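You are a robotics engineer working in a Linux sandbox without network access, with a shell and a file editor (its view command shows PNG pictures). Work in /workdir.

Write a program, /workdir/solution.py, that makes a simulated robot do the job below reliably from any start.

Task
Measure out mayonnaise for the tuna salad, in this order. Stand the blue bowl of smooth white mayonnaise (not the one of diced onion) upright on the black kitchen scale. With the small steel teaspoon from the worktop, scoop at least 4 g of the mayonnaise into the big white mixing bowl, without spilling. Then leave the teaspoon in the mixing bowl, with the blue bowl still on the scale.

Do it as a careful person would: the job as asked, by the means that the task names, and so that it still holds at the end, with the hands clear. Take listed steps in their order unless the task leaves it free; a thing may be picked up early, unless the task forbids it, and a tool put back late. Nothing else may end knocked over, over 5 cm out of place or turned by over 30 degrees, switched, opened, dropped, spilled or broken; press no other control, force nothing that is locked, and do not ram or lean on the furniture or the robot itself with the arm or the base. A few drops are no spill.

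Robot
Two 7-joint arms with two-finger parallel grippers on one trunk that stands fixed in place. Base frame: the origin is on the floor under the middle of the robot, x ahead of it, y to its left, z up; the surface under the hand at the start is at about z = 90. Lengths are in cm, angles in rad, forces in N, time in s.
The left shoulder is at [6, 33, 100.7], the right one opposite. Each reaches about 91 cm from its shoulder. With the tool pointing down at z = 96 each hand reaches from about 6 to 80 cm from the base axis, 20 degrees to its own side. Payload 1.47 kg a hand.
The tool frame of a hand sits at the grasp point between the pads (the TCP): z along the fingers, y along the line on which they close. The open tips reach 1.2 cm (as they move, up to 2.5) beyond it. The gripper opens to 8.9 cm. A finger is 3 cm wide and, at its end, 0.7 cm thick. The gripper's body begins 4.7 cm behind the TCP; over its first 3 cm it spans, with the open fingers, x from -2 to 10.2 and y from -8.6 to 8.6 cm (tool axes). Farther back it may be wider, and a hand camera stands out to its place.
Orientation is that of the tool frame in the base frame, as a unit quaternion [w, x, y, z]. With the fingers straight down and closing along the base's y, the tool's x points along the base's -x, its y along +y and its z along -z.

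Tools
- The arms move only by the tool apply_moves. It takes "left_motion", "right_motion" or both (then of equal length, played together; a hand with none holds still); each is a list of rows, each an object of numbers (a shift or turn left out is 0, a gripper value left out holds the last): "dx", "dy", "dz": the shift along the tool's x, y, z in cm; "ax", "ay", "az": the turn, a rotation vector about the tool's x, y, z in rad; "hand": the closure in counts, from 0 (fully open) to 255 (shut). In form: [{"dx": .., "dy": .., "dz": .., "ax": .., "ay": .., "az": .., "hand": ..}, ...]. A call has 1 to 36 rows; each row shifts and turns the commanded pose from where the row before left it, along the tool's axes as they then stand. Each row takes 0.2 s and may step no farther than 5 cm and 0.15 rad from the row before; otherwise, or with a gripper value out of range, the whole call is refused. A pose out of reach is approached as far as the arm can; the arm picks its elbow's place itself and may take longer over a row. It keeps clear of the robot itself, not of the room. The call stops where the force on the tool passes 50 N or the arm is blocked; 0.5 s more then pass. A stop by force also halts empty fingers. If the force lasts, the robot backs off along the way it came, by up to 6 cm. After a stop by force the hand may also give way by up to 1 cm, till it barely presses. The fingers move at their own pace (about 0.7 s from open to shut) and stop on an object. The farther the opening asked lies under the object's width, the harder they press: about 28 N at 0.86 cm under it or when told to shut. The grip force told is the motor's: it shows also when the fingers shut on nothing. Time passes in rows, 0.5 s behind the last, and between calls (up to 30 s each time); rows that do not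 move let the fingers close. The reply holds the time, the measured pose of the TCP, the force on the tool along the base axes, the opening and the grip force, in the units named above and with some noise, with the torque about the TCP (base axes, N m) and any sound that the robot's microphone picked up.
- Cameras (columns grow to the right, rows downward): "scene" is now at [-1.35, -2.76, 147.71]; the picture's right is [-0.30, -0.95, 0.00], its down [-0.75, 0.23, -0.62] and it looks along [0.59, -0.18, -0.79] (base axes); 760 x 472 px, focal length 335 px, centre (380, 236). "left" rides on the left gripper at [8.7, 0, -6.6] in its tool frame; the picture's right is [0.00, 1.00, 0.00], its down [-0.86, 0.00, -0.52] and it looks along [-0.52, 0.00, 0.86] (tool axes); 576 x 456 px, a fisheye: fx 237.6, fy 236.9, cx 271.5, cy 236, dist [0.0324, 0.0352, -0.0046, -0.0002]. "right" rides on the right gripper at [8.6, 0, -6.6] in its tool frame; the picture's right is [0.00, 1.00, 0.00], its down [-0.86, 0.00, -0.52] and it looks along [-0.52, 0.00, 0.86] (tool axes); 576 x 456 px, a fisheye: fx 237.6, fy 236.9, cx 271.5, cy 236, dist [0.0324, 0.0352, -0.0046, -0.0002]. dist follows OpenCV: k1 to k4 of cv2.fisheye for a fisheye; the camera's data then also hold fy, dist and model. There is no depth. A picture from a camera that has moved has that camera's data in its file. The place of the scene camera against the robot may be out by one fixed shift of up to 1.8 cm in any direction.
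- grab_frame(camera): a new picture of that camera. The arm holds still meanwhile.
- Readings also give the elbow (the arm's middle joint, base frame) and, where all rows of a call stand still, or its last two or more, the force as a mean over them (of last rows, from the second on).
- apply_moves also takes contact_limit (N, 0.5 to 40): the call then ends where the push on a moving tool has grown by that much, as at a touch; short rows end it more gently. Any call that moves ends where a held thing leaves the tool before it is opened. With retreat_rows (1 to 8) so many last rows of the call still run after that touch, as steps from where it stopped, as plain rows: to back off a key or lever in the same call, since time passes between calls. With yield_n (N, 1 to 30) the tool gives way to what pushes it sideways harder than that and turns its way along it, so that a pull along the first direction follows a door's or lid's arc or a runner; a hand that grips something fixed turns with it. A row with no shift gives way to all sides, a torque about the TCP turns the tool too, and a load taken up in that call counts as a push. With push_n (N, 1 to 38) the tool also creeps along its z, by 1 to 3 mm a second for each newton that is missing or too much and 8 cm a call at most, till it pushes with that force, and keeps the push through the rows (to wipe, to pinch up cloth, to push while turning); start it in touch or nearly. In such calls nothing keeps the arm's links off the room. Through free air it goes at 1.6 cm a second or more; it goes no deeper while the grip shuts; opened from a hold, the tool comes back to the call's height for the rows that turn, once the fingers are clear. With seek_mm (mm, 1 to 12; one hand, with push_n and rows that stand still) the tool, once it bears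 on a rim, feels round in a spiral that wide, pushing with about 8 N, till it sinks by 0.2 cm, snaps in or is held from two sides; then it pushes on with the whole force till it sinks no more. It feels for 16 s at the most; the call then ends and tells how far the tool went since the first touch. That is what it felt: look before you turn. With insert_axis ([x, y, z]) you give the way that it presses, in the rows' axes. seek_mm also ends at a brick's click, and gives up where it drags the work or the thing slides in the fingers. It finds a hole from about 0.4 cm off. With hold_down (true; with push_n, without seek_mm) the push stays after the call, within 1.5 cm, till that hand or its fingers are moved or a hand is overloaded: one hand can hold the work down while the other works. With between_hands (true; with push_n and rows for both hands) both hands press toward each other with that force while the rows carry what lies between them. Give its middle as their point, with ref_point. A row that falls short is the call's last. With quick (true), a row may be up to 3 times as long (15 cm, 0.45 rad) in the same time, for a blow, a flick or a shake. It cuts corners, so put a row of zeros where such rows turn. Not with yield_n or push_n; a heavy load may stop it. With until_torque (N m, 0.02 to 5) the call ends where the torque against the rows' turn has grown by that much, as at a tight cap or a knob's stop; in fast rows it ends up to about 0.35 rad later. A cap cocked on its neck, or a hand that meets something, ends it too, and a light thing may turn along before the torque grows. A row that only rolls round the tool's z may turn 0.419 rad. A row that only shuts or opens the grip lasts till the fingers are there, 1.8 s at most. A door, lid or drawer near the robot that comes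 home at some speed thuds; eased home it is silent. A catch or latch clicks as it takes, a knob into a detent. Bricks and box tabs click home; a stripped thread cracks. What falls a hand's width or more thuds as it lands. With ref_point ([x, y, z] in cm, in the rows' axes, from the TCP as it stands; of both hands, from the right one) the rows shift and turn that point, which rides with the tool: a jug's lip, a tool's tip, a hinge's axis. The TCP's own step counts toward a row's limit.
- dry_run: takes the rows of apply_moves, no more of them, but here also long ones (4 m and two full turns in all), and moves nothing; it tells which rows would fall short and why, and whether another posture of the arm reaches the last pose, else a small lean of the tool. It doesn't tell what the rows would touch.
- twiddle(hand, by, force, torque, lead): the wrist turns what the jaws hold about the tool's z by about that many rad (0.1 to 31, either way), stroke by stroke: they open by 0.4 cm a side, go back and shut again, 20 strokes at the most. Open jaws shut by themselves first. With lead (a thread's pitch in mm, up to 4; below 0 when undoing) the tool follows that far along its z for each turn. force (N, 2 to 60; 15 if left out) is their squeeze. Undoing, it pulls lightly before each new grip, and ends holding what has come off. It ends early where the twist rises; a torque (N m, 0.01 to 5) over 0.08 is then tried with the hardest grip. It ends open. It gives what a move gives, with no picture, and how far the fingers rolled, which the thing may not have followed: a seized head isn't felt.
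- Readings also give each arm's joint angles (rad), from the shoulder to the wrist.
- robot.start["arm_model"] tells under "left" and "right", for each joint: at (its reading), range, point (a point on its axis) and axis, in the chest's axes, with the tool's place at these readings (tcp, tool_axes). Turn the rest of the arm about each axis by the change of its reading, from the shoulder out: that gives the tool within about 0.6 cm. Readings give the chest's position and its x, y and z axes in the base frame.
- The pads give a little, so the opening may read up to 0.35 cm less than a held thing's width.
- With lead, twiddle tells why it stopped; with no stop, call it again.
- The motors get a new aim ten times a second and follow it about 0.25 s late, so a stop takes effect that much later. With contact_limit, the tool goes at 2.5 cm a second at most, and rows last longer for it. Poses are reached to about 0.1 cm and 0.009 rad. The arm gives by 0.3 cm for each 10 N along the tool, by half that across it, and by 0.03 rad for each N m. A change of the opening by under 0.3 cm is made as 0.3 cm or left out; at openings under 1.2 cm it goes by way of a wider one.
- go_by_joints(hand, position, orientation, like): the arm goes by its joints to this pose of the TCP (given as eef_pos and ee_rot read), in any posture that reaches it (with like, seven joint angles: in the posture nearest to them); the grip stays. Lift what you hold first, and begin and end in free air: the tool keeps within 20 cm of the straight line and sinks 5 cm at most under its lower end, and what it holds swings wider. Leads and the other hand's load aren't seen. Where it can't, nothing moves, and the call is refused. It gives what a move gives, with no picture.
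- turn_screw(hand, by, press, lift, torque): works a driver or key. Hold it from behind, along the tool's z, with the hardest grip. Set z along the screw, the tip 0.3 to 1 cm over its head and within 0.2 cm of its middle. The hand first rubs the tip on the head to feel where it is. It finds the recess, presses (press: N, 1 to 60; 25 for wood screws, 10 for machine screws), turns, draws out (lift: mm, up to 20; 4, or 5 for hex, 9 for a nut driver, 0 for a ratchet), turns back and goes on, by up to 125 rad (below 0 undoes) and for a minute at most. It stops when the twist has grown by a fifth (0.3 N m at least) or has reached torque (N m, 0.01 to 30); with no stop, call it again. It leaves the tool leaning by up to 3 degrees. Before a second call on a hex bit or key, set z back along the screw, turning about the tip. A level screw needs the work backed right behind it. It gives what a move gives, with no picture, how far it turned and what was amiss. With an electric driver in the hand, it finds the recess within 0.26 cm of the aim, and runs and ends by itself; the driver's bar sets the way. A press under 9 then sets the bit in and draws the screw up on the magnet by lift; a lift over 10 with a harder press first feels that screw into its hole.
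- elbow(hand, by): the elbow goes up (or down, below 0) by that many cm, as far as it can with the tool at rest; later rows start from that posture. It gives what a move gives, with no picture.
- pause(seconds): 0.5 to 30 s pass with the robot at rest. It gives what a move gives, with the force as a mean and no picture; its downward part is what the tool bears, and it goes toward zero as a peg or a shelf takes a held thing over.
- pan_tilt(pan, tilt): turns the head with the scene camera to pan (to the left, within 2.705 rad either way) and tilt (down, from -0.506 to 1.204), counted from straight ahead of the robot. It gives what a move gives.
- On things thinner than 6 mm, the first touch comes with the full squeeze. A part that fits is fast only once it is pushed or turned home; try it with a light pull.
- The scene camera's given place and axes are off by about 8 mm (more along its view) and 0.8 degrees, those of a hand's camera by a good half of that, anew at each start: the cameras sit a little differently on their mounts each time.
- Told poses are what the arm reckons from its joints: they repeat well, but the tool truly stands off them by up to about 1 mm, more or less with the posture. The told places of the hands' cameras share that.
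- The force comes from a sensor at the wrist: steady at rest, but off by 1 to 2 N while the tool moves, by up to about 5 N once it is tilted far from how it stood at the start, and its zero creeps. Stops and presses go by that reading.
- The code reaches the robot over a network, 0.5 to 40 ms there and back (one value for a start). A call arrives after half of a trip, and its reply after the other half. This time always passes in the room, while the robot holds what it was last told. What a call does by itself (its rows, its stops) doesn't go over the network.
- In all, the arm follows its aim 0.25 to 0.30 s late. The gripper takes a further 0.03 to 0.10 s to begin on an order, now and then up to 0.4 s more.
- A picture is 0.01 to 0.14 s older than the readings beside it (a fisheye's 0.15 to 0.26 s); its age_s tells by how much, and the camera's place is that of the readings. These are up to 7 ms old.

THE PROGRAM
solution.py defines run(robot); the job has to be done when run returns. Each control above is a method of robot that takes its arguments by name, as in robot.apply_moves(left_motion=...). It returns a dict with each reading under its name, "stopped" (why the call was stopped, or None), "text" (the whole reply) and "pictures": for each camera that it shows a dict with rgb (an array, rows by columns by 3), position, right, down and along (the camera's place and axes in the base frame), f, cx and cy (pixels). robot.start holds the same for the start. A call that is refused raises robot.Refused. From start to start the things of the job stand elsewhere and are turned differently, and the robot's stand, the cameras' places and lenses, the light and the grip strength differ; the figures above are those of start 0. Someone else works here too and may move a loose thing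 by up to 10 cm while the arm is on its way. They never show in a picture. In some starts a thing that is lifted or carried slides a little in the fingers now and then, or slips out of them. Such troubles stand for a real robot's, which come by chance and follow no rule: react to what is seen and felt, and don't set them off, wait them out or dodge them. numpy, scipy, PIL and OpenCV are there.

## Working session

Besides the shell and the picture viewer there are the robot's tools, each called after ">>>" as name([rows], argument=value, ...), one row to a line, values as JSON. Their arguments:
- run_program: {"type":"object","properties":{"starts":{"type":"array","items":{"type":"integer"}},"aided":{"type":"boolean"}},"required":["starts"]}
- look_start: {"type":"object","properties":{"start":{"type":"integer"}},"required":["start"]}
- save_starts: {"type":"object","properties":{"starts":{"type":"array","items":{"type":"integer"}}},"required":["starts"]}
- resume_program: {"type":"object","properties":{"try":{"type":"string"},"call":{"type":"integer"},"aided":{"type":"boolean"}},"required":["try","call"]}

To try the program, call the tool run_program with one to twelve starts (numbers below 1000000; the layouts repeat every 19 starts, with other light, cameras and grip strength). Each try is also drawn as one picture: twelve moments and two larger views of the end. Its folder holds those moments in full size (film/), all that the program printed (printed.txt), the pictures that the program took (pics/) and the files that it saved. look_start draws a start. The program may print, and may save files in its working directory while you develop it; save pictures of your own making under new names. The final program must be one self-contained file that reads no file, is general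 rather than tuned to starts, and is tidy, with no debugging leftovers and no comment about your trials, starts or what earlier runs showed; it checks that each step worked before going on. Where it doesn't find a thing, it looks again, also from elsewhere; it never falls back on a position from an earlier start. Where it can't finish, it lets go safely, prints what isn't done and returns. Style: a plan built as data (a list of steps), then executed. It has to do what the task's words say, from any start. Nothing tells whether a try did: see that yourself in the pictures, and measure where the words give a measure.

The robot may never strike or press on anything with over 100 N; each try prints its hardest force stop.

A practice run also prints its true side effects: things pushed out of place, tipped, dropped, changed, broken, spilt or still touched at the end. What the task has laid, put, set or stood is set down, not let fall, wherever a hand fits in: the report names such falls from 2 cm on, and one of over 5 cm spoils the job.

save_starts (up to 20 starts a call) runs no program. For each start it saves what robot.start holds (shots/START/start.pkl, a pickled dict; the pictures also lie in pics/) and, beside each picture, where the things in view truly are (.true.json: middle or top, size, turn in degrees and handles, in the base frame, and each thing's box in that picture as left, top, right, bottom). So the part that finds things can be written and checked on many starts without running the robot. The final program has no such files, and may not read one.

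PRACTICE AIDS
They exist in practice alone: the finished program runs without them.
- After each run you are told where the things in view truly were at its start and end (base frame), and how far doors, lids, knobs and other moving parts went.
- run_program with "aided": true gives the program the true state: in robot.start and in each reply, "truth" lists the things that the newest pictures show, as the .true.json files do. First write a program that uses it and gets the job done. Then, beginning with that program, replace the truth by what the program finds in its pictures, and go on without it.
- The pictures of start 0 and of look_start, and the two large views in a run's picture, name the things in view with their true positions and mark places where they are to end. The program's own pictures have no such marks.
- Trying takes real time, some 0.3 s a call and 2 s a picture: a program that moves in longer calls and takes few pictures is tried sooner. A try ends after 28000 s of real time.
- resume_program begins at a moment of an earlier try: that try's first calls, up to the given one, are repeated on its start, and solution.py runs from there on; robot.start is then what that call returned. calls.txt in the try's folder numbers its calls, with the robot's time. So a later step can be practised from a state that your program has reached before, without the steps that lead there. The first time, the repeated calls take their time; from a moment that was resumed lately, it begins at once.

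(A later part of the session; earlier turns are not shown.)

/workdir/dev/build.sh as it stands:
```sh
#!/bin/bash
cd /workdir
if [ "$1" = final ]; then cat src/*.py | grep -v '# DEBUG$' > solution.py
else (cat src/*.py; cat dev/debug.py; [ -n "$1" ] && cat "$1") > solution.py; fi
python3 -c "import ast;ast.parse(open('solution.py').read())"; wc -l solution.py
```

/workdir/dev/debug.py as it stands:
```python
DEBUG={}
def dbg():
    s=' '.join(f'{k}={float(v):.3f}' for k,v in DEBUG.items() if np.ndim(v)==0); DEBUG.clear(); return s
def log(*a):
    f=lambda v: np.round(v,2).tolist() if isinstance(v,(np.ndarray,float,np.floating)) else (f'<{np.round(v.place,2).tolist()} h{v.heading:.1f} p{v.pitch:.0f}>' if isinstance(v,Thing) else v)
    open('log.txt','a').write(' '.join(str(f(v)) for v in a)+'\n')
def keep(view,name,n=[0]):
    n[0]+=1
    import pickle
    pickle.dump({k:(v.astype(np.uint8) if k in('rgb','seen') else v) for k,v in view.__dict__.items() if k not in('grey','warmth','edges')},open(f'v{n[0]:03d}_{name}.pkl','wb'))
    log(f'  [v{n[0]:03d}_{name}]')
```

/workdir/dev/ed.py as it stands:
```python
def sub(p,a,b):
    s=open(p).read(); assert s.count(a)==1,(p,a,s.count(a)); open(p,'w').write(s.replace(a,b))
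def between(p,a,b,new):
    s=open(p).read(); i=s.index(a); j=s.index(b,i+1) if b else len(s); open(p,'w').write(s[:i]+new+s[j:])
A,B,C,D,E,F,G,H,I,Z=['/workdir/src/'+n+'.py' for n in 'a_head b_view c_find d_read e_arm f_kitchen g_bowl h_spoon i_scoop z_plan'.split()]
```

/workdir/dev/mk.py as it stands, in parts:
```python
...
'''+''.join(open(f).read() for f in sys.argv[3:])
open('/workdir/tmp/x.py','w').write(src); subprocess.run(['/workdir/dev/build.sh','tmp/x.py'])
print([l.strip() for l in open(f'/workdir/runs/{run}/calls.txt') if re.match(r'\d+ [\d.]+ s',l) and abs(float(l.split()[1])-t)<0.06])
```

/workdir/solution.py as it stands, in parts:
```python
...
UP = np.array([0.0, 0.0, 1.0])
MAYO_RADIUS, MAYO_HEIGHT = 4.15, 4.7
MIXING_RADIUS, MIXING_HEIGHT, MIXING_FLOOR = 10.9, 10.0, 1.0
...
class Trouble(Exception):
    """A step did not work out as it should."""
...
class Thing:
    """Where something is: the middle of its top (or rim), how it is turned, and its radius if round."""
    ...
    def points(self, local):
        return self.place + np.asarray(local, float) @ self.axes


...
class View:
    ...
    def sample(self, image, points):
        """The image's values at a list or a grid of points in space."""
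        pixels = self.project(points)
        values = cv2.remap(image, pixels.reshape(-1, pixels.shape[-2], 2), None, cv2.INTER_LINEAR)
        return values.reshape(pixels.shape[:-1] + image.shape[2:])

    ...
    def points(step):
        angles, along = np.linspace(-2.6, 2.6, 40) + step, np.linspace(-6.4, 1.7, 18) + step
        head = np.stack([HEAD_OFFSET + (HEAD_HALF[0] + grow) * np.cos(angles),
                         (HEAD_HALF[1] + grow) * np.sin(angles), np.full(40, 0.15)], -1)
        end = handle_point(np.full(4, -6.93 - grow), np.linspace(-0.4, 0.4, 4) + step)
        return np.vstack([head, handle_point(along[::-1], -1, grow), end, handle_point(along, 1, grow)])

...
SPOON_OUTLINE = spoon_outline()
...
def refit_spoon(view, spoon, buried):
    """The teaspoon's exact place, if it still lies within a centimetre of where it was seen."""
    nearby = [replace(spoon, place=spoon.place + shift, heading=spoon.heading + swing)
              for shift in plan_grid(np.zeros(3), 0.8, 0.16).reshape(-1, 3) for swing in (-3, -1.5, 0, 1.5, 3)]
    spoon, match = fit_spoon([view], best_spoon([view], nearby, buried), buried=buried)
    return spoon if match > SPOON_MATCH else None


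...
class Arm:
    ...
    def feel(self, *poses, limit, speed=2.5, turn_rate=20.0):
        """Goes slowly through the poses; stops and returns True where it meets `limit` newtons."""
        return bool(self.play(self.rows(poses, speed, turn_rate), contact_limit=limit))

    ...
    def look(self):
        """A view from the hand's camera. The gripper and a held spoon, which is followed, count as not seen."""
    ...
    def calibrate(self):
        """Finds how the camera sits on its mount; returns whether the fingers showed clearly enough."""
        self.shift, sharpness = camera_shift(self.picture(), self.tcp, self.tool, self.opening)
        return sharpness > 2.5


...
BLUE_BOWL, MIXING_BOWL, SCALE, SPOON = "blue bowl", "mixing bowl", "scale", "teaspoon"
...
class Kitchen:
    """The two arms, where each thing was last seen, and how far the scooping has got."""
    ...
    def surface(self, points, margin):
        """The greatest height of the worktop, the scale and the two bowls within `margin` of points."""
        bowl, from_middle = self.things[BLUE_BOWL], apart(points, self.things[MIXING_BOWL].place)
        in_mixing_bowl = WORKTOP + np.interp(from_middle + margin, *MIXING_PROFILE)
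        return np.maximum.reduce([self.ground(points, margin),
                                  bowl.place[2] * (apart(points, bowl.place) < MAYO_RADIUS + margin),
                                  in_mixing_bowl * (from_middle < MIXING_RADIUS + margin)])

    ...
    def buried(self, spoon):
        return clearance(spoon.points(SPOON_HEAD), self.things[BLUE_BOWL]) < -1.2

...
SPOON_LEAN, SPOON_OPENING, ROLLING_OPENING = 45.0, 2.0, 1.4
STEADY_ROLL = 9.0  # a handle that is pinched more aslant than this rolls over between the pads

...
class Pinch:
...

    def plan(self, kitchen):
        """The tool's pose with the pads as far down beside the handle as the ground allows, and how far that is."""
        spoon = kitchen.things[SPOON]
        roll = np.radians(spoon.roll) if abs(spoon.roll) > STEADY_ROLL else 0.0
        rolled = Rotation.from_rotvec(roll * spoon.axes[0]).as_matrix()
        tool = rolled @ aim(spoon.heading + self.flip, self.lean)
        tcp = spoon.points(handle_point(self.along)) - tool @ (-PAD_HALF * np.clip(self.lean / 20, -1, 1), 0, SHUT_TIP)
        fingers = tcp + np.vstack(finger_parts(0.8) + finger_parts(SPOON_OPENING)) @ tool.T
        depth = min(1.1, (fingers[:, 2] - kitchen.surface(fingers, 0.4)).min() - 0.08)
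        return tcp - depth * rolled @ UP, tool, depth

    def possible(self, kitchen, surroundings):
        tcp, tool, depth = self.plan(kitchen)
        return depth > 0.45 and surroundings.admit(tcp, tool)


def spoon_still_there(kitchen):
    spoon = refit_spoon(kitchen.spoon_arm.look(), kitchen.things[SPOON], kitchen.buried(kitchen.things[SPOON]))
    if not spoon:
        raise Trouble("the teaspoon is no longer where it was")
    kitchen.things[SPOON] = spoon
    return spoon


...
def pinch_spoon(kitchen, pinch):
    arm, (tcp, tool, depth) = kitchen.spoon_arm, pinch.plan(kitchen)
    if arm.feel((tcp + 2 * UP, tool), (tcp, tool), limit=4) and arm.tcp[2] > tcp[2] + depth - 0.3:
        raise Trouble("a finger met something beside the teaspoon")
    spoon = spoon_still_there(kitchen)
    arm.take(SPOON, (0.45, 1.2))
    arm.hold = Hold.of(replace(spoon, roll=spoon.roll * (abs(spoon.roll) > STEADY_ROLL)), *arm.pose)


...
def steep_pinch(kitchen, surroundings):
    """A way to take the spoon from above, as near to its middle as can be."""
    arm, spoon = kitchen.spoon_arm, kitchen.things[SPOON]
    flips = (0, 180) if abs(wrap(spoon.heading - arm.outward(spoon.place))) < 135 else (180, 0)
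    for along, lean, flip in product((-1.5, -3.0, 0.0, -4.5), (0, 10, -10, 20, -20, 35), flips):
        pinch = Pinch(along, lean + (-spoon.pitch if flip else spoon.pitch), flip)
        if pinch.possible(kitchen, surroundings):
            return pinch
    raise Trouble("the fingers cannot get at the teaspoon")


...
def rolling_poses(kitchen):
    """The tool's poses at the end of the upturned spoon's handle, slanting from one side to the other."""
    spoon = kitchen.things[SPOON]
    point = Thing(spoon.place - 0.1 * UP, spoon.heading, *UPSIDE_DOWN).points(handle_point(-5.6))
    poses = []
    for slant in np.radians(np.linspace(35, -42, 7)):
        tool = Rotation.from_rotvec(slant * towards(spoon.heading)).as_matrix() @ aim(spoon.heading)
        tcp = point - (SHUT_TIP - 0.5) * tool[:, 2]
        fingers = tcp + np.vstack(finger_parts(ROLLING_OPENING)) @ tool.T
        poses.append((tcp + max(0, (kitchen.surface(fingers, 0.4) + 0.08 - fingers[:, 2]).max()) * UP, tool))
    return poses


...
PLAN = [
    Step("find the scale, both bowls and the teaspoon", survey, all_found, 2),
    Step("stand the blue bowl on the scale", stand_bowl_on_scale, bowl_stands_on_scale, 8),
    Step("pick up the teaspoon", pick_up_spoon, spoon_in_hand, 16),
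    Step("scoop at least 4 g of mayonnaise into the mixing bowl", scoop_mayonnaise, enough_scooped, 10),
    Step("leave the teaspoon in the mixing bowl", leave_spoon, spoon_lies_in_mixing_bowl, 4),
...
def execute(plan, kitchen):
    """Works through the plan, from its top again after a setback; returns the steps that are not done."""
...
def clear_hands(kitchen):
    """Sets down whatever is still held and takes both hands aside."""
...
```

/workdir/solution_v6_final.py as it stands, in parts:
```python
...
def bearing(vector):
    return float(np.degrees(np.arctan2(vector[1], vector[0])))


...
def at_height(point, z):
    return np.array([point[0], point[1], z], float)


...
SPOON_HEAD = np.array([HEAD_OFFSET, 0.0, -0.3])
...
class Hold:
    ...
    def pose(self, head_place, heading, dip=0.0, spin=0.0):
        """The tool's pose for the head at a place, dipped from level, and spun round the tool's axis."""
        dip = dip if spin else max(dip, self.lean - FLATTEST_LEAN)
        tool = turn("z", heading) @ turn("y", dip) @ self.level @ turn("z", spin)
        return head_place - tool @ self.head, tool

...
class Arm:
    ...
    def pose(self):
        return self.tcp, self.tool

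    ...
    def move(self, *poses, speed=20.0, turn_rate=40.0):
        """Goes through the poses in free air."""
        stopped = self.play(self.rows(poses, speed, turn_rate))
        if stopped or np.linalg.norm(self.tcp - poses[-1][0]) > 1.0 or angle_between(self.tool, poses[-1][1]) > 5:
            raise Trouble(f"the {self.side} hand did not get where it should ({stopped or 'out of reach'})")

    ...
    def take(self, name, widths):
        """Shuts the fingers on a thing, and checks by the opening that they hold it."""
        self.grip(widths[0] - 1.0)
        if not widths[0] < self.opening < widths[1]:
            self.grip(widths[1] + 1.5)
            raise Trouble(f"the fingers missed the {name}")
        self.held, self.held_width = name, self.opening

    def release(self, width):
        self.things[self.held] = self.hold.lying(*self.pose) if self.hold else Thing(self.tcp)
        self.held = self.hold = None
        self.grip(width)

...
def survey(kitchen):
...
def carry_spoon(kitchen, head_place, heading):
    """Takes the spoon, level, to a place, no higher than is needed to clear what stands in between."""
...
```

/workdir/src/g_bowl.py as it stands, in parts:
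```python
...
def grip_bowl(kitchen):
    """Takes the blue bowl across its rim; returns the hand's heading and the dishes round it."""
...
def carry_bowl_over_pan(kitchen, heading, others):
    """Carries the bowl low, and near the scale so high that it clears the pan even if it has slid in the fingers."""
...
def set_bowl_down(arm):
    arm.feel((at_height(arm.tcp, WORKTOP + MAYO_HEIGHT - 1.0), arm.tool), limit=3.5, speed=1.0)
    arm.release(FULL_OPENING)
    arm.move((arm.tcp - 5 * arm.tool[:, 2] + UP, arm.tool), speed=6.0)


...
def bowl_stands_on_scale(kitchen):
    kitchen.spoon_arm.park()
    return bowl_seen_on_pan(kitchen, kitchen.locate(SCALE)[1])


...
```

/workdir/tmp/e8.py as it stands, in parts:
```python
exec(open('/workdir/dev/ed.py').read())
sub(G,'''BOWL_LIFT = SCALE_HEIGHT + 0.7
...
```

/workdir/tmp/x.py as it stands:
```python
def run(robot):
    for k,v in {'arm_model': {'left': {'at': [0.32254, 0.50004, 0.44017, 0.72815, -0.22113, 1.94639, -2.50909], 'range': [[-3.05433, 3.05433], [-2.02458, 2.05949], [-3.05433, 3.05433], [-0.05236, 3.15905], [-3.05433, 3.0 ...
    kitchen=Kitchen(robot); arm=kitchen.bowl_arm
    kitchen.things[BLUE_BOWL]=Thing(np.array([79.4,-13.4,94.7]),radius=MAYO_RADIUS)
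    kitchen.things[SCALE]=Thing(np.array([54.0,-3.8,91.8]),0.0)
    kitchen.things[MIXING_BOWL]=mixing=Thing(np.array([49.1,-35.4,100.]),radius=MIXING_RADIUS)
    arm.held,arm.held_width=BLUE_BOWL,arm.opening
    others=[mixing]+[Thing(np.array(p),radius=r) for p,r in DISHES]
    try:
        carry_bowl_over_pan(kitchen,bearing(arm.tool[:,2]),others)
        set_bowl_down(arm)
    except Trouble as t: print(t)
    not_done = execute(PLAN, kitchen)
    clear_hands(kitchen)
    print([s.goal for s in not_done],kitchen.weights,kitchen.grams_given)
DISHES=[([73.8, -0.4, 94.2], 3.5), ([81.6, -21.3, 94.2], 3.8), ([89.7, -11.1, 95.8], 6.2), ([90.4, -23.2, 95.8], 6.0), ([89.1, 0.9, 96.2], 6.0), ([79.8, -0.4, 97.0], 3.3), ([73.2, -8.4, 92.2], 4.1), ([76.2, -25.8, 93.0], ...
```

```bash
cd /workdir && cat > tmp/e9.py <<'EOF'
exec(open('/workdir/dev/ed.py').read())
sub(H,'''    def plan(self, kitchen):''','''    def plan(self, kitchen, margin=FINGER_MARGIN):''')
sub(H,'''depth = min(1.1, (fingers[:, 2] - kitchen.surface(fingers, 0.4)).min() - 0.08)''','''depth = min(1.1, (fingers[:, 2] - kitchen.surface(fingers, margin)).min() - 0.08)''')
sub(H,'''    def possible(self, kitchen, surroundings):
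        tcp, tool, depth = self.plan(kitchen)
''','''    def possible(self, kitchen, surroundings, margin=FINGER_MARGIN):
        tcp, tool, depth = self.plan(kitchen, margin)
''')
sub(H,'''STEADY_ROLL = 9.0''','''FINGER_MARGIN = 0.4
STEADY_ROLL = 9.0''')
sub(H,'''        poses.append((tcp + max(0, (kitchen.surface(fingers, 0.4) + 0.08 - fingers[:, 2]).max()) * UP, tool))
''','''        rise = (kitchen.surface(fingers, FINGER_MARGIN) + 0.08 - fingers[:, 2]).max()
        poses.append((tcp + max(0, rise) * UP, tool))
''')
sub(H,'''    spoon = refit_spoon(kitchen.spoon_arm.look(), kitchen.things[SPOON], kitchen.buried(kitchen.things[SPOON]))
''','''    """Checks on the spoon from close by: on its handle alone if the head is buried or behind the hand."""
    view, before = kitchen.spoon_arm.look(), kitchen.things[SPOON]
    behind = view.sample(view.seen, before.points(SPOON_OUTLINE[0, :40])).mean() < 0.3
    spoon = refit_spoon(view, before, behind or kitchen.buried(before))
''')
sub(H,'''    if arm.feel((tcp + 2 * UP, tool), (tcp, tool), limit=4) and arm.tcp[2] > tcp[2] + depth - 0.3:
''','''    if depth < 0:
        raise Trouble("there is no room for the fingers beside the teaspoon")
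    if arm.feel((tcp + 2 * UP, tool), (tcp, tool), limit=4) and arm.tcp[2] > tcp[2] + depth - 0.3:
''')
sub(H,'''    """A way to take the spoon from above, as near to its middle as can be."""''','''    """A way to take the spoon from above, with room to spare if there is any, and as near to its middle as can be."""''')
sub(H,'''    for along, lean, flip in product((-1.5, -3.0, 0.0, -4.5), (0, 10, -10, 20, -20, 35), flips):
''','''    for spare, along, lean, flip in product((0.3, 0), (-1.5, -3.0, 0.0, -4.5, -5.7), (0, 10, -10, 20, -20, 35), flips):
''')
sub(H,'''        if pinch.possible(kitchen, surroundings):
            return pinch''','''        if pinch.possible(kitchen, surroundings, FINGER_MARGIN + spare):
            return pinch''')
EOF
python3 tmp/e9.py && python3 - <<'EOF'
s=open('/workdir/tmp/x.py').read()
i=s.index("    kitchen=Kitchen(robot)")
s=s[:i]+'''    kitchen=Kitchen(robot)
    for a in kitchen.arms: print(a.calibrate())
    kitchen.things[BLUE_BOWL]=Thing(np.array([55.6,-3.8,96.5]),radius=MAYO_RADIUS)
    kitchen.things[SCALE]=Thing(np.array([54.0,-3.8,91.8]),0.0)
    kitchen.things[MIXING_BOWL]=Thing(np.array([49.1,-35.4,100.]),radius=MIXING_RADIUS)
    kitchen.things[SPOON]=Thing(np.array([52.,-6.5,102.]),-60.)
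    kitchen.spoon_in_use=True; kitchen.weights=[212,205]
    not_done = execute(PLAN, kitchen)
    clear_hands(kitchen)
    print([s.goal for s in not_done],kitchen.weights,kitchen.grams_given)
'''
open('/workdir/tmp/x.py','w').write(s)
EOF
dev/build.sh tmp/x.py
```

```text
1698 solution.py
```

>>> resume_program(try="044_start55", call=126)

```text
start 55: the program ran to its end; ended at 629 s after 314 calls; force stops 0; side effects: none; picture: runs/045_start55/film.png
truly, at the start (base frame, cm): mayonnaise bowl middle [79.4, -13.5, 92.3], turned -90.0 degrees; kitchen scale pan top [55.8, -4.0, 91.8], turned -90.0 degrees; teaspoon middle [52.1, 20.7, 90.7], turned -67.0 degrees; mixing bowl middle [49.1, -35.4, 95.0], turned -95.0 degrees; kitchen scale middle [54.0, -4.0, 90.9], turned -90.0 degrees; kitchen scale tare button middle [45.4, -9.5, 91.9], slid to -0.0 (shut 0.0, open 0.2); gherkin piece middle [73.4, 1.3, 93.1], turned 54.0 degrees; gherkin piece middle [72.9, -0.9, 92.9], turned -108.0 degrees; gherkin bowl middle [73.5, -0.7, 92.0], turned -90.0 degrees; gherkin piece middle [74.5, -1.9, 92.6], turned -119.0 degrees; gherkin piece middle [75.4, -1.9, 93.2], turned -114.0 degrees; chilli sauce dish middle [79.2, -0.6, 95.7], turned -90.0 degrees; anchovy fillet middle [72.4, -7.4, 91.4], turned -90.0 degrees; anchovy fillet middle [71.5, -9.1, 91.2], turned -91.0 degrees; anchovy fillet middle [73.4, -7.2, 91.1], turned -90.0 degrees; anchovy fillet middle [73.7, -6.7, 91.0], turned -86.0 degrees
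truly, at the end (base frame, cm): mayonnaise bowl middle [55.7, -3.9, 94.1], turned -90.0 degrees; kitchen scale pan top [55.8, -4.0, 91.8], turned -90.0 degrees; teaspoon middle [47.6, -33.8, 93.2], turned -59.0 degrees; mixing bowl middle [49.1, -35.4, 95.0], turned -95.0 degrees
truly, parts that move: kitchen scale tare button slides from 0 (shut) to 2 (open) mm: -0 at the start, -0 to -0 on the way, -0 at the end; top left unit drawer slides from 0 (shut) to 475 (open) mm: 0 at the start, 0 to 0 on the way, 0 at the end
True
True
While trying to stand the blue bowl on the scale: the blue bowl slipped out of the fingers.
While trying to pick up the teaspoon: the teaspoon slipped out of the fingers.
While trying to pick up the teaspoon: the teaspoon slipped out of the fingers.
While trying to pick up the teaspoon: the teaspoon slipped out of the fingers.
[] [212, 205, 212, 204] 8.0
```

```bash
cd /workdir && dev/build.sh final && cp solution.py solution_v6_final.py && awk 'length>120' solution.py | wc -l
```

```text
1643 solution.py
0
```

```bash
cd /workdir && grep -v "^[0-9.]* \(left\|right\) \|^  \[v" runs/045_start55/log.txt | cut -c1-150 | head -90
```

```text
calib left [-0.47, -0.24, -0.14] 3.49
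calib right [-0.16, 0.37, 0.46] 4.22
spot scale <[53.95, -3.7, 91.8] h0.0 p0> score=0.659 edge=1.272
spot blue bowl None 
spot blue bowl None 
spot blue bowl None 
spot blue bowl <[78.67, -14.6, 94.7] h0.0 p0> score=0.156 grain=0.002 bright=234.599 blue=0.169 second=0.016 edge=0.022
spot blue bowl <[78.97, -13.8, 94.7] h0.0 p0> score=0.168 grain=0.002 bright=225.664 blue=0.190 second=0.030 edge=0.143
spot mixing bowl <[49.15, -35.15, 100.0] h0.0 p0> score=0.663 second=0.160 edge=2.139
   dish [-29.82, -21.35, 10.0] 10.9 0.0
   dish [-5.55, 13.35, 3.8] 3.5 0.8399999737739563
   dish [2.25, -7.5, 3.8] 3.65 0.8299999833106995
   dish [11.1, -9.45, 5.4] 6.05 0.8199999928474426
   dish [10.05, 2.7, 5.8] 6.05 0.800000011920929
   dish [9.75, 14.7, 5.8] 6.05 0.75
   dish [-6.15, 5.55, 1.8] 4.1 0.7400000095367432
   dish [0.45, 13.35, 6.6] 3.35 0.7400000095367432
   dish [-3.15, -12.0, 2.6] 3.65 0.7200000286102295
   dish [1.2, 9.3, 4.2] 4.4 0.550000011920929
   dish [0.3, 16.95, 5.8] 4.1 0.4300000071525574
   dish [17.85, -14.55, 7.0] 3.05 0.3499999940395355
   dish [-5.25, 10.05, 7.0] 3.05 0.3499999940395355
   dish [20.85, -17.1, 5.0] 3.2 0.33000001311302185
   dish [-16.65, 15.6, 1.8] 3.35 0.33000001311302185
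heading 54.75 0.42
spot blue bowl <[79.0, -13.82, 94.7] h0.0 p0> score=0.175 grain=0.005 bright=207.783 blue=0.214 second=0.000 edge=0.139
spot blue bowl <[79.05, -13.92, 94.7] h0.0 p0> score=0.147 grain=0.012 bright=194.444 blue=0.193 second=0.000 edge=0.139
TROUBLE the blue bowl slipped out of the fingers
spot scale <[53.95, -3.7, 91.8] h0.0 p0> score=0.641 edge=1.279
spot blue bowl None 
spot blue bowl <[72.92, -15.87, 94.7] h0.0 p0> score=0.164 grain=0.004 bright=245.783 blue=0.170 second=0.029 edge=0.150
spot mixing bowl <[49.15, -35.15, 100.0] h0.0 p0> score=0.667 second=0.161 edge=2.163
   dish [-23.77, -19.28, 10.0] 10.9 0.0
   dish [0.45, 15.45, 3.8] 3.5 0.8299999833106995
   dish [8.7, -5.4, 3.4] 3.8 0.8199999928474426
   dish [2.85, -9.9, 2.6] 3.65 0.7599999904632568
   dish [6.3, 15.6, 6.6] 3.35 0.7200000286102295
   dish [-0.15, 7.95, 1.8] 4.1 0.6800000071525574
   dish [15.9, 4.65, 5.8] 5.9 0.6200000047683716
   dish [17.1, -7.35, 5.4] 6.05 0.5899999737739563
   dish [7.35, 11.4, 4.2] 4.25 0.5600000023841858
   dish [15.0, 15.9, 6.6] 5.9 0.49000000953674316
   dish [-0.15, 12.3, 6.6] 3.05 0.4000000059604645
   dish [0.9, -7.05, 6.6] 3.05 0.3400000035762787
   dish [-10.8, 17.25, 2.2] 3.35 0.33000001311302185
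   dish [8.4, 18.6, 3.0] 3.95 0.33000001311302185
   dish [5.7, -3.6, 7.0] 3.2 0.3199999928474426
heading -45.64 0.04
spot blue bowl <[73.05, -15.94, 94.7] h0.0 p0> score=0.108 grain=0.014 bright=149.738 blue=0.184 second=0.000 edge=0.144
spot blue bowl <[72.8, -16.0, 94.7] h0.0 p0> score=0.088 grain=0.017 bright=139.531 blue=0.162 second=0.000 edge=0.126
spot scale <[53.85, -3.75, 91.8] h-0.4 p0> score=0.649 edge=1.658
spot scale <[53.95, -3.7, 91.8] h0.0 p0> score=0.645 edge=1.278
spot blue bowl <[55.55, -3.8, 96.5] h0.0 p0> score=0.165 grain=0.007 bright=182.551 blue=0.230 second=0.003 edge=0.106
spot scale <[53.95, -3.7, 91.8] h0.0 p0> score=0.649 edge=1.278
weight 232 best3=0.967 gap3=0.251
find spoon None like=0.226 next=0.180 rank=0.000 pitch=15.682 z=89.924
find spoon <[48.93, 7.22, 91.76] h-60.2 p10> like=0.491 next=0.228 rank=0.000 pitch=9.525 z=91.764
find spoon <[48.99, 7.05, 91.03] h-59.4 p16> like=0.499 next=0.094 rank=0.000 pitch=15.693 z=91.029
upside False False
turn spoon Pinch(along=-1.5, lean=np.float64(-5.693048377786866), flip=180) [53.49, 16.05, 92.2] [np.float64(140.19466152182463), 135.0]
refit <[49.03, 6.97, 91.03] h-59.4 p16> 12.5 match=0.553
pinch Pinch(along=-1.5, lean=np.float64(-5.693048377786866), flip=180) 0.39
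refit <[49.47, 6.69, 91.03] h-60.6 p16> 10.0 match=0.587
find spoon <[53.19, 16.8, 90.8] h-63.0 p0> like=0.480 next=0.082 rank=0.000 pitch=2.374 z=90.560
upside False [0.550000011920929, 0.5099999904632568]
refit <[53.11, 16.6, 90.8] h-63.4 p0> -2.5 match=0.647
pinch Pinch(along=-4.0, lean=np.float64(45.0), flip=0.0) 0.65
refit <[52.99, 16.6, 90.8] h-62.7 p0> -5.0 match=0.633
TROUBLE the teaspoon slipped out of the fingers
find spoon <[53.14, 17.04, 90.8] h-64.1 p0> like=0.433 next=0.101 rank=0.000 pitch=15.047 z=89.231
upside False [0.5699999928474426, 0.5199999809265137]
refit <[53.06, 16.88, 90.8] h-64.4 p0> 0.0 match=0.642
pinch Pinch(along=-4.0, lean=np.float64(45.0), flip=0.0) 0.65
refit <[52.9, 16.88, 90.8] h-63.7 p0> 0.0 match=0.625
TROUBLE the teaspoon slipped out of the fingers
find spoon <[52.5, 17.93, 90.8] h-65.2 p0> like=0.514 next=0.214 rank=0.000 pitch=-1.118 z=90.665
upside False [0.5799999833106995, 0.5600000023841858]
refit <[52.3, 17.77, 90.8] h-64.5 p0> 15.0 match=0.639
turn spoon Pinch(along=-1.5, lean=np.float64(0.0), flip=0) [53.3, 17.77, 92.2] [np.float64(-46.616100728609325), -25.0]
refit <[52.34, 17.81, 90.8] h-66.0 p0> 10.0 match=0.648
pinch Pinch(along=-1.5, lean=np.float64(0.0), flip=0) 0.75
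refit <[52.3, 17.77, 90.8] h-66.0 p0> 17.5 match=0.647
find spoon <[53.77, 17.95, 90.8] h-36.1 p0> like=0.525 next=0.071 rank=0.000 pitch=1.500 z=90.454
upside False [0.6100000143051147, 0.5099999904632568]
refit <[53.65, 17.79, 90.8] h-35.7 p0> 22.5 match=0.546
turn spoon Pinch(along=0.0, lean=np.float64(0.0), flip=0) [53.65, 17.79, 92.2] [np.float64(-18.010681811420966), -25.0]
refit <[53.61, 17.95, 90.8] h-38.0 p0> 17.5 match=0.485
pinch Pinch(along=0.0, lean=np.float64(0.0), flip=0) 0.7
refit <[53.49, 17.87, 90.8] h-37.2 p0> 15.0 match=0.596
find spoon <[53.86, 17.99, 90.8] h-44.8 p0> like=0.491 next=0.081 rank=0.000 pitch=3.801 z=90.270
```

View /workdir/runs/045_start55/film.png

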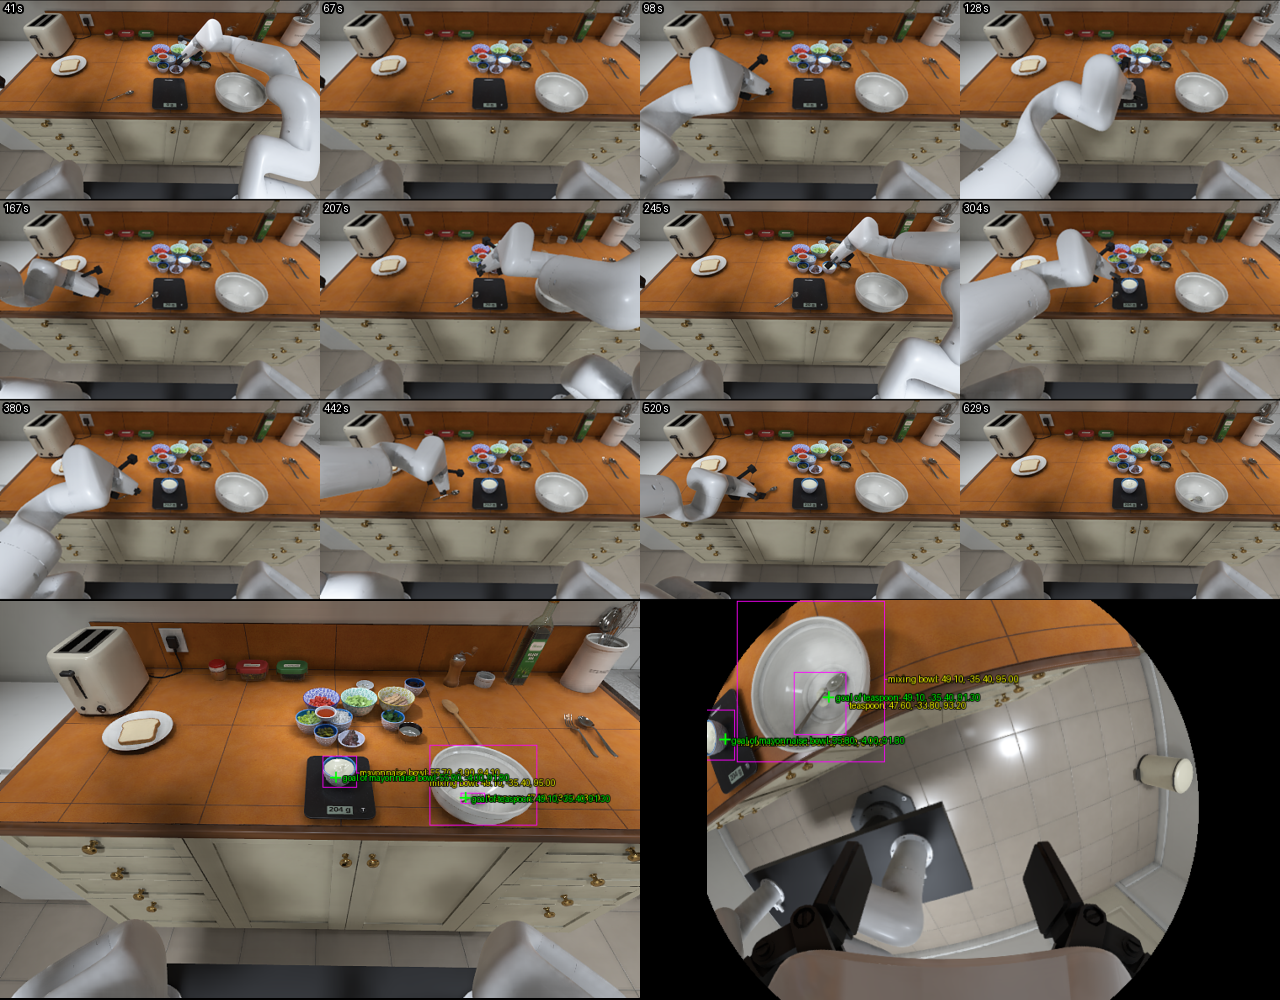

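```bash
cd /workdir && python3 - <<'EOF'
s=open('/workdir/tmp/x.py').read()
i=s.index("    kitchen=Kitchen(robot)")
s=s[:i]+'''    kitchen=Kitchen(robot); arm=kitchen.bowl_arm
    kitchen.arms[0].shift=np.array([-0.47,-0.24,-0.14]); kitchen.arms[1].shift=np.array([-0.16,0.37,0.46])
    kitchen.things[BLUE_BOWL]=Thing(np.array([79.4,-13.4,94.7+1.7]),radius=MAYO_RADIUS)
    kitchen.things[SCALE]=Thing(np.array([54.0,-3.8,91.8]),0.0)
    kitchen.things[MIXING_BOWL]=mixing=Thing(np.array([49.1,-35.4,100.]),radius=MIXING_RADIUS)
    kitchen.things[SPOON]=Thing(np.array([52.,20.7,90.8]),-67.)
    arm.move((arm.tcp+1.7*UP,arm.tool),speed=3.0); arm.take(BLUE_BOWL,(7.7,8.7))
    others=[mixing]+[Thing(np.array(p),radius=r) for p,r in [([73.8, -0.4, 94.2], 3.5), ([81.6, -21.3, 94.2], 3.8), ([89.7, -11.1, 95.8], 6.2), ([79.8, -0.4, 97.0], 3.3), ([73.2, -8.4, 92.2], 4.1), ([76.2, -25.8, 93.0], 3.6), ([80.5, -4.6, 94.6], 4.2), ([74.4, -3.6, 97.0], 3.0)]]
    try:
        carry_bowl_over_pan(kitchen,bearing(arm.tool[:,2]),others)
        print('low bowl over pan: tcp',arm.tcp,'force',arm.readings['right_force'],'scale',kitchen.things[SCALE].place)
        set_bowl_down(arm)
    except Trouble as t: print('stage 1:',t)
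    for _ in range(3):
        execute(PLAN[:3],kitchen); arm=kitchen.spoon_arm
        try:
            bowl=kitchen.things[BLUE_BOWL]
            carry_spoon(kitchen,Thing(bowl.place+(-5.6,0,1.5),-89).points(SPOON_HEAD),-89)
            arm.feel(arm.hold.pose(Thing(at_height(bowl.place+(-5.6,0,0),93.2),-89).points(SPOON_HEAD),-89),
                     arm.hold.pose(Thing(at_height(bowl.place+(-5.2,-0.2,0),92.5),-89).points(SPOON_HEAD),-89),limit=3)
            arm.release(1.4); arm.move((arm.tcp-4*arm.tool[:,2],arm.tool),speed=5.0)
            print('spoon staged'); log('STAGED'); break
        except Trouble as t: print('stage 2:',t)
    not_done = execute(PLAN, kitchen)
    clear_hands(kitchen)
    print([s.goal for s in not_done],kitchen.weights,kitchen.grams_given)
'''
open('/workdir/tmp/x.py','w').write(s)
EOF
dev/build.sh tmp/x.py
```

```text
1714 solution.py
```

>>> resume_program(try="041_start55", call=29)

```text
start 55: the program ran to its end; ended at 384 s after 229 calls; force stops 0; side effects: none; picture: runs/046_start55/film.png
truly, at the start (base frame, cm): mayonnaise bowl middle [79.4, -13.5, 92.3], turned -90.0 degrees; kitchen scale pan top [55.8, -4.0, 91.8], turned -90.0 degrees; teaspoon middle [52.1, 20.7, 90.7], turned -67.0 degrees; mixing bowl middle [49.1, -35.4, 95.0], turned -95.0 degrees; kitchen scale middle [54.0, -4.0, 90.9], turned -90.0 degrees; kitchen scale tare button middle [45.4, -9.5, 91.9], slid to -0.0 (shut 0.0, open 0.2); gherkin piece middle [73.4, 1.3, 93.1], turned 54.0 degrees; gherkin piece middle [72.9, -0.9, 92.9], turned -108.0 degrees; gherkin bowl middle [73.5, -0.7, 92.0], turned -90.0 degrees; gherkin piece middle [74.5, -1.9, 92.6], turned -119.0 degrees; gherkin piece middle [75.4,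 -1.9, 93.2], turned -114.0 degrees; chilli sauce dish middle [79.2, -0.6, 95.7], turned -90.0 degrees; anchovy fillet middle [72.4, -7.4, 91.4], turned -90.0 degrees; anchovy fillet middle [71.5, -9.1, 91.2], turned -91.0 degrees; anchovy fillet middle [73.4, -7.2, 91.1], turned -90.0 degrees; anchovy fillet middle [73.7, -6.7, 91.0], turned -86.0 degrees
truly, at the end (base frame, cm): mayonnaise bowl middle [55.6, -3.6, 94.1], turned -91.0 degrees; kitchen scale pan top [55.8, -4.0, 91.8], turned -90.0 degrees; teaspoon middle [51.7, -3.2, 92.5], turned -93.0 degrees; mixing bowl middle [49.1, -35.4, 95.0], turned -95.0 degrees
truly, parts that move: kitchen scale tare button slides from 0 (shut) to 2 (open) mm: -0 at the start, -0 to -0 on the way, -0 at the end; top left unit drawer slides from 0 (shut) to 475 (open) mm: 0 at the start, 0 to 0 on the way, 0 at the end
stage 1: the blue bowl slipped out of the fingers
spoon staged
While trying to pick up the teaspoon: the teaspoon slipped out of the fingers.
While trying to pick up the teaspoon: the fingers missed the teaspoon.
While trying to pick up the teaspoon: the fingers cannot get at the teaspoon.
While trying to pick up the teaspoon: the teaspoon was not found.
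['pick up the teaspoon', 'scoop at least 4 g of mayonnaise into the mixing bowl', 'leave the teaspoon in the mixing bowl', 'have the blue bowl still on the scale'] [212] 0.0
```

```bash
cd /workdir && dev/build.sh final && cmp solution.py solution_v6_final.py && echo restored; d=$(ls -d runs/046_*); sed -n '/STAGED/,$p' $d/log.txt | grep -v "^[0-9.]* \(left\|right\) \|^  \[v\|dish" | cut -c1-150 | head -40
```

```text
1643 solution.py
restored
STAGED
spot scale <[53.95, -3.7, 91.8] h0.4 p0> score=0.677 edge=1.304
spot blue bowl <[55.47, -3.44, 96.5] h0.0 p0> score=0.143 grain=0.007 bright=160.230 blue=0.228 second=0.003 edge=0.107
spot scale <[53.95, -3.7, 91.8] h0.4 p0> score=0.677 edge=1.304
weight 236 best3=0.974 gap3=0.157
find spoon <[50.45, -3.16, 92.6] h-89.7 p0> like=0.540 next=0.233 rank=0.000 pitch=2.366 z=92.210
upside False [0.5899999737739563, 0.5600000023841858]
turn spoon Pinch(along=-4.5, lean=np.float64(0.0), flip=0) [58.95, 16.34, 92.2] [np.float64(-72.22825177638454), -25.0]
refit <[50.21, -3.24, 92.6] h-90.1 p0> -2.5 match=0.760
pinch Pinch(along=-4.5, lean=np.float64(0.0), flip=0) 0.56
refit <[50.21, -3.2, 92.6] h-90.8 p0> 2.5 match=0.738
TROUBLE the teaspoon slipped out of the fingers
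find spoon <[50.32, -3.07, 92.6] h-89.1 p0> like=0.578 next=0.190 rank=0.000 pitch=-0.751 z=92.636
upside False [0.6100000143051147, 0.5699999928474426]
turn spoon Pinch(along=-4.5, lean=np.float64(0.0), flip=0) [58.82, 15.93, 92.2] [np.float64(-71.23367653925021), -25.0]
refit <[50.24, -3.15, 92.6] h-90.6 p0> 10.0 match=0.728
pinch Pinch(along=-4.5, lean=np.float64(0.0), flip=0) 0.3
refit <[50.16, -3.19, 92.6] h-90.3 p0> 10.0 match=0.675
TROUBLE the fingers missed the teaspoon
find spoon <[51.86, -3.2, 92.6] h-91.9 p0> like=0.326 next=0.206 rank=0.000 pitch=-0.402 z=92.781
upside False [0.6200000047683716, 0.6000000238418579]
TROUBLE the fingers cannot get at the teaspoon
find spoon <[44.04, -0.83, 90.8] h-69.3 p0> like=0.270 next=0.169 rank=1.000 pitch=15.296 z=89.905
find spoon <[51.89, -3.24, 92.6] h-91.5 p0> like=0.429 next=0.187 rank=0.000 pitch=2.117 z=92.681
find spoon None like=0.167 next=0.068 rank=5.000 pitch=15.780 z=89.924
spot teaspoon None score=0.064 second=0.019
spot teaspoon None score=0.059 second=0.019
spot teaspoon None score=0.067 second=0.028
find spoon None like=0.086 next=0.062 rank=5.000 pitch=9.571 z=90.634
find spoon None like=0.008 next=0.000 rank=2.000 pitch=7.758 z=90.078
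find spoon <[51.85, -3.16, 92.6] h-91.4 p0> like=0.478 next=0.174 rank=0.000 pitch=0.903 z=92.678
find spoon <[44.01, -0.87, 90.8] h-69.0 p0> like=0.259 next=0.137 rank=1.000 pitch=13.423 z=90.055
find spoon None like=0.027 next=0.025 rank=2.000 pitch=1.206 z=91.753
spot mixing bowl <[49.55, -35.5, 100.0] h0.0 p0> like=0.219 next=0.169 rank=1.000 pitch=-43.821 z=97.885 score=0.644 second=0.240 edge=1.686
find spoon None 
find spoon None like=0.132 next=0.116 rank=5.000 pitch=-40.550 z=95.895
TROUBLE the teaspoon was not found
```

```bash
cd /workdir && grep -n DEBUG src/z_plan.py; python3 - <<'EOF'
s=open('/workdir/tmp/x.py').read()
i=s.index("    kitchen=Kitchen(robot)"); j=s.index("    try:\n        carry_bowl")
s=s[:i]+'''    kitchen=Kitchen(robot); arm=kitchen.bowl_arm
    survey(kitchen); bowl_stands_on_scale(kitchen)
    normal=bowl_grasp
    globals()['bowl_grasp']=lambda b,h:(normal(b,h)[0]+1.6*UP,normal(b,h)[1])
    heading,others=grip_bowl(kitchen)
    globals()['bowl_grasp']=normal
    kitchen.things[BLUE_BOWL].place[2]+=1.6
'''+s[j:]
open('/workdir/tmp/x.py','w').write(s)
EOF
dev/build.sh tmp/x.py
```

```text
35:            log('TROUBLE', trouble)  # DEBUG
36:            kitchen.robot.grab_frame(camera='scene')  # DEBUG
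37:            if 'not found' in str(trouble): break  # DEBUG
1713 solution.py
```

>>> resume_program(try="040_start60", call=1)

```text
start 60: the program ran to its end; ended at 299 s after 196 calls; force stops 0; side effects: none; picture: runs/047_start60/film.png
truly, at the start (base frame, cm): mayonnaise bowl middle [74.4, -3.5, 92.3], turned -90.0 degrees; kitchen scale pan top [50.8, 6.0, 91.8], turned -90.0 degrees; teaspoon middle [53.0, 23.7, 90.7], turned 49.0 degrees; mixing bowl middle [51.0, -18.0, 95.0], turned -90.0 degrees; kitchen scale tare button middle [40.4, 0.5, 91.9], slid to -0.0 (shut 0.0, open 0.2); kitchen scale middle [49.0, 6.0, 90.9], turned -90.0 degrees
truly, at the end (base frame, cm): mayonnaise bowl middle [50.2, 6.0, 94.1], turned -90.0 degrees; kitchen scale pan top [50.8, 6.0, 91.8], turned -90.0 degrees; teaspoon middle [50.0, -17.0, 92.9], turned -51.0 degrees; mixing bowl middle [51.0, -18.0, 95.0], turned -90.0 degrees
truly, parts that move: kitchen scale tare button slides from 0 (shut) to 2 (open) mm: -0 at the start, -0 to -0 on the way, -0 at the end
low bowl over pan: tcp [50.25  6.15 98.4 ] force [0.7, 0.2, -1.8] scale [48.7   5.75 91.8 ]
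spoon staged
[] [212, 212, 204] 8.0
```

```bash
cd /workdir && dev/build.sh final && cmp solution.py solution_v6_final.py && echo restored; d=$(ls -d runs/047_*); sed -n '/STAGED/,$p' $d/log.txt | grep -v "^[0-9.]* \(left\|right\) \|^  \[v\|dish" | cut -c1-150 | head -24
```

```text
1643 solution.py
restored
STAGED
spot scale <[48.95, 6.05, 91.8] h0.0 p0> score=0.592 edge=1.090
spot blue bowl <[49.98, 6.05, 96.5] h0.0 p0> score=0.151 grain=0.004 bright=179.486 blue=0.215 second=0.002 edge=0.110
spot scale <[48.95, 6.05, 91.8] h0.0 p0> score=0.589 edge=1.090
weight 236 best3=0.894 gap3=0.162
find spoon <[44.76, 5.72, 92.6] h-88.4 p0> like=0.582 next=0.200 rank=0.000 pitch=-1.108 z=92.689
upside False [0.6299999952316284, 0.5699999928474426]
turn spoon Pinch(along=-4.5, lean=np.float64(20.0), flip=180) [53.26, 25.72, 92.2] [np.float64(100.33028245531165), 135.0]
refit <[44.64, 5.84, 92.6] h-89.9 p0> -5.0 match=0.411
pinch Pinch(along=-4.5, lean=np.float64(20.0), flip=180) 0.56
refit <[44.52, 5.8, 92.6] h-91.1 p0> -5.0 match=0.593
find spoon <[53.53, 25.86, 90.8] h-50.4 p0> like=0.596 next=0.053 rank=0.000 pitch=0.460 z=90.764
upside False [0.6499999761581421, 0.5699999928474426]
refit <[53.61, 25.86, 90.8] h-50.8 p0> -12.5 match=0.660
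turn spoon Pinch(along=-1.5, lean=np.float64(0.0), flip=0) [53.61, 25.86, 92.2] [np.float64(-42.250900434221165), -25.0]
refit <[53.57, 25.9, 90.8] h-51.2 p0> -17.5 match=0.692
pinch Pinch(along=-1.5, lean=np.float64(0.0), flip=0) 0.53
refit <[53.65, 25.9, 90.8] h-51.5 p0> -15.0 match=0.775
find spoon <[53.6, 25.86, 90.8] h-32.3 p0> like=0.593 next=0.035 rank=0.000 pitch=0.494 z=90.710
upside False [0.6399999856948853, 0.5600000023841858]
refit <[53.64, 25.94, 90.8] h-32.7 p0> 2.5 match=0.699
pinch Pinch(along=-4.0, lean=np.float64(45.0), flip=0.0) 0.65
refit <[53.56, 25.9, 90.8] h-32.3 p0> 0.0 match=0.702
   hold [-0.0, 0.0, -0.9, 0.1, 0.15] 0.67 0.54 [4.9, 0.09, 8.22] 45.06
```

```bash
cd /workdir; cmp solution.py solution_v6_final.py && echo same; grep -c DEBUG solution.py
```

```text
same
0
```

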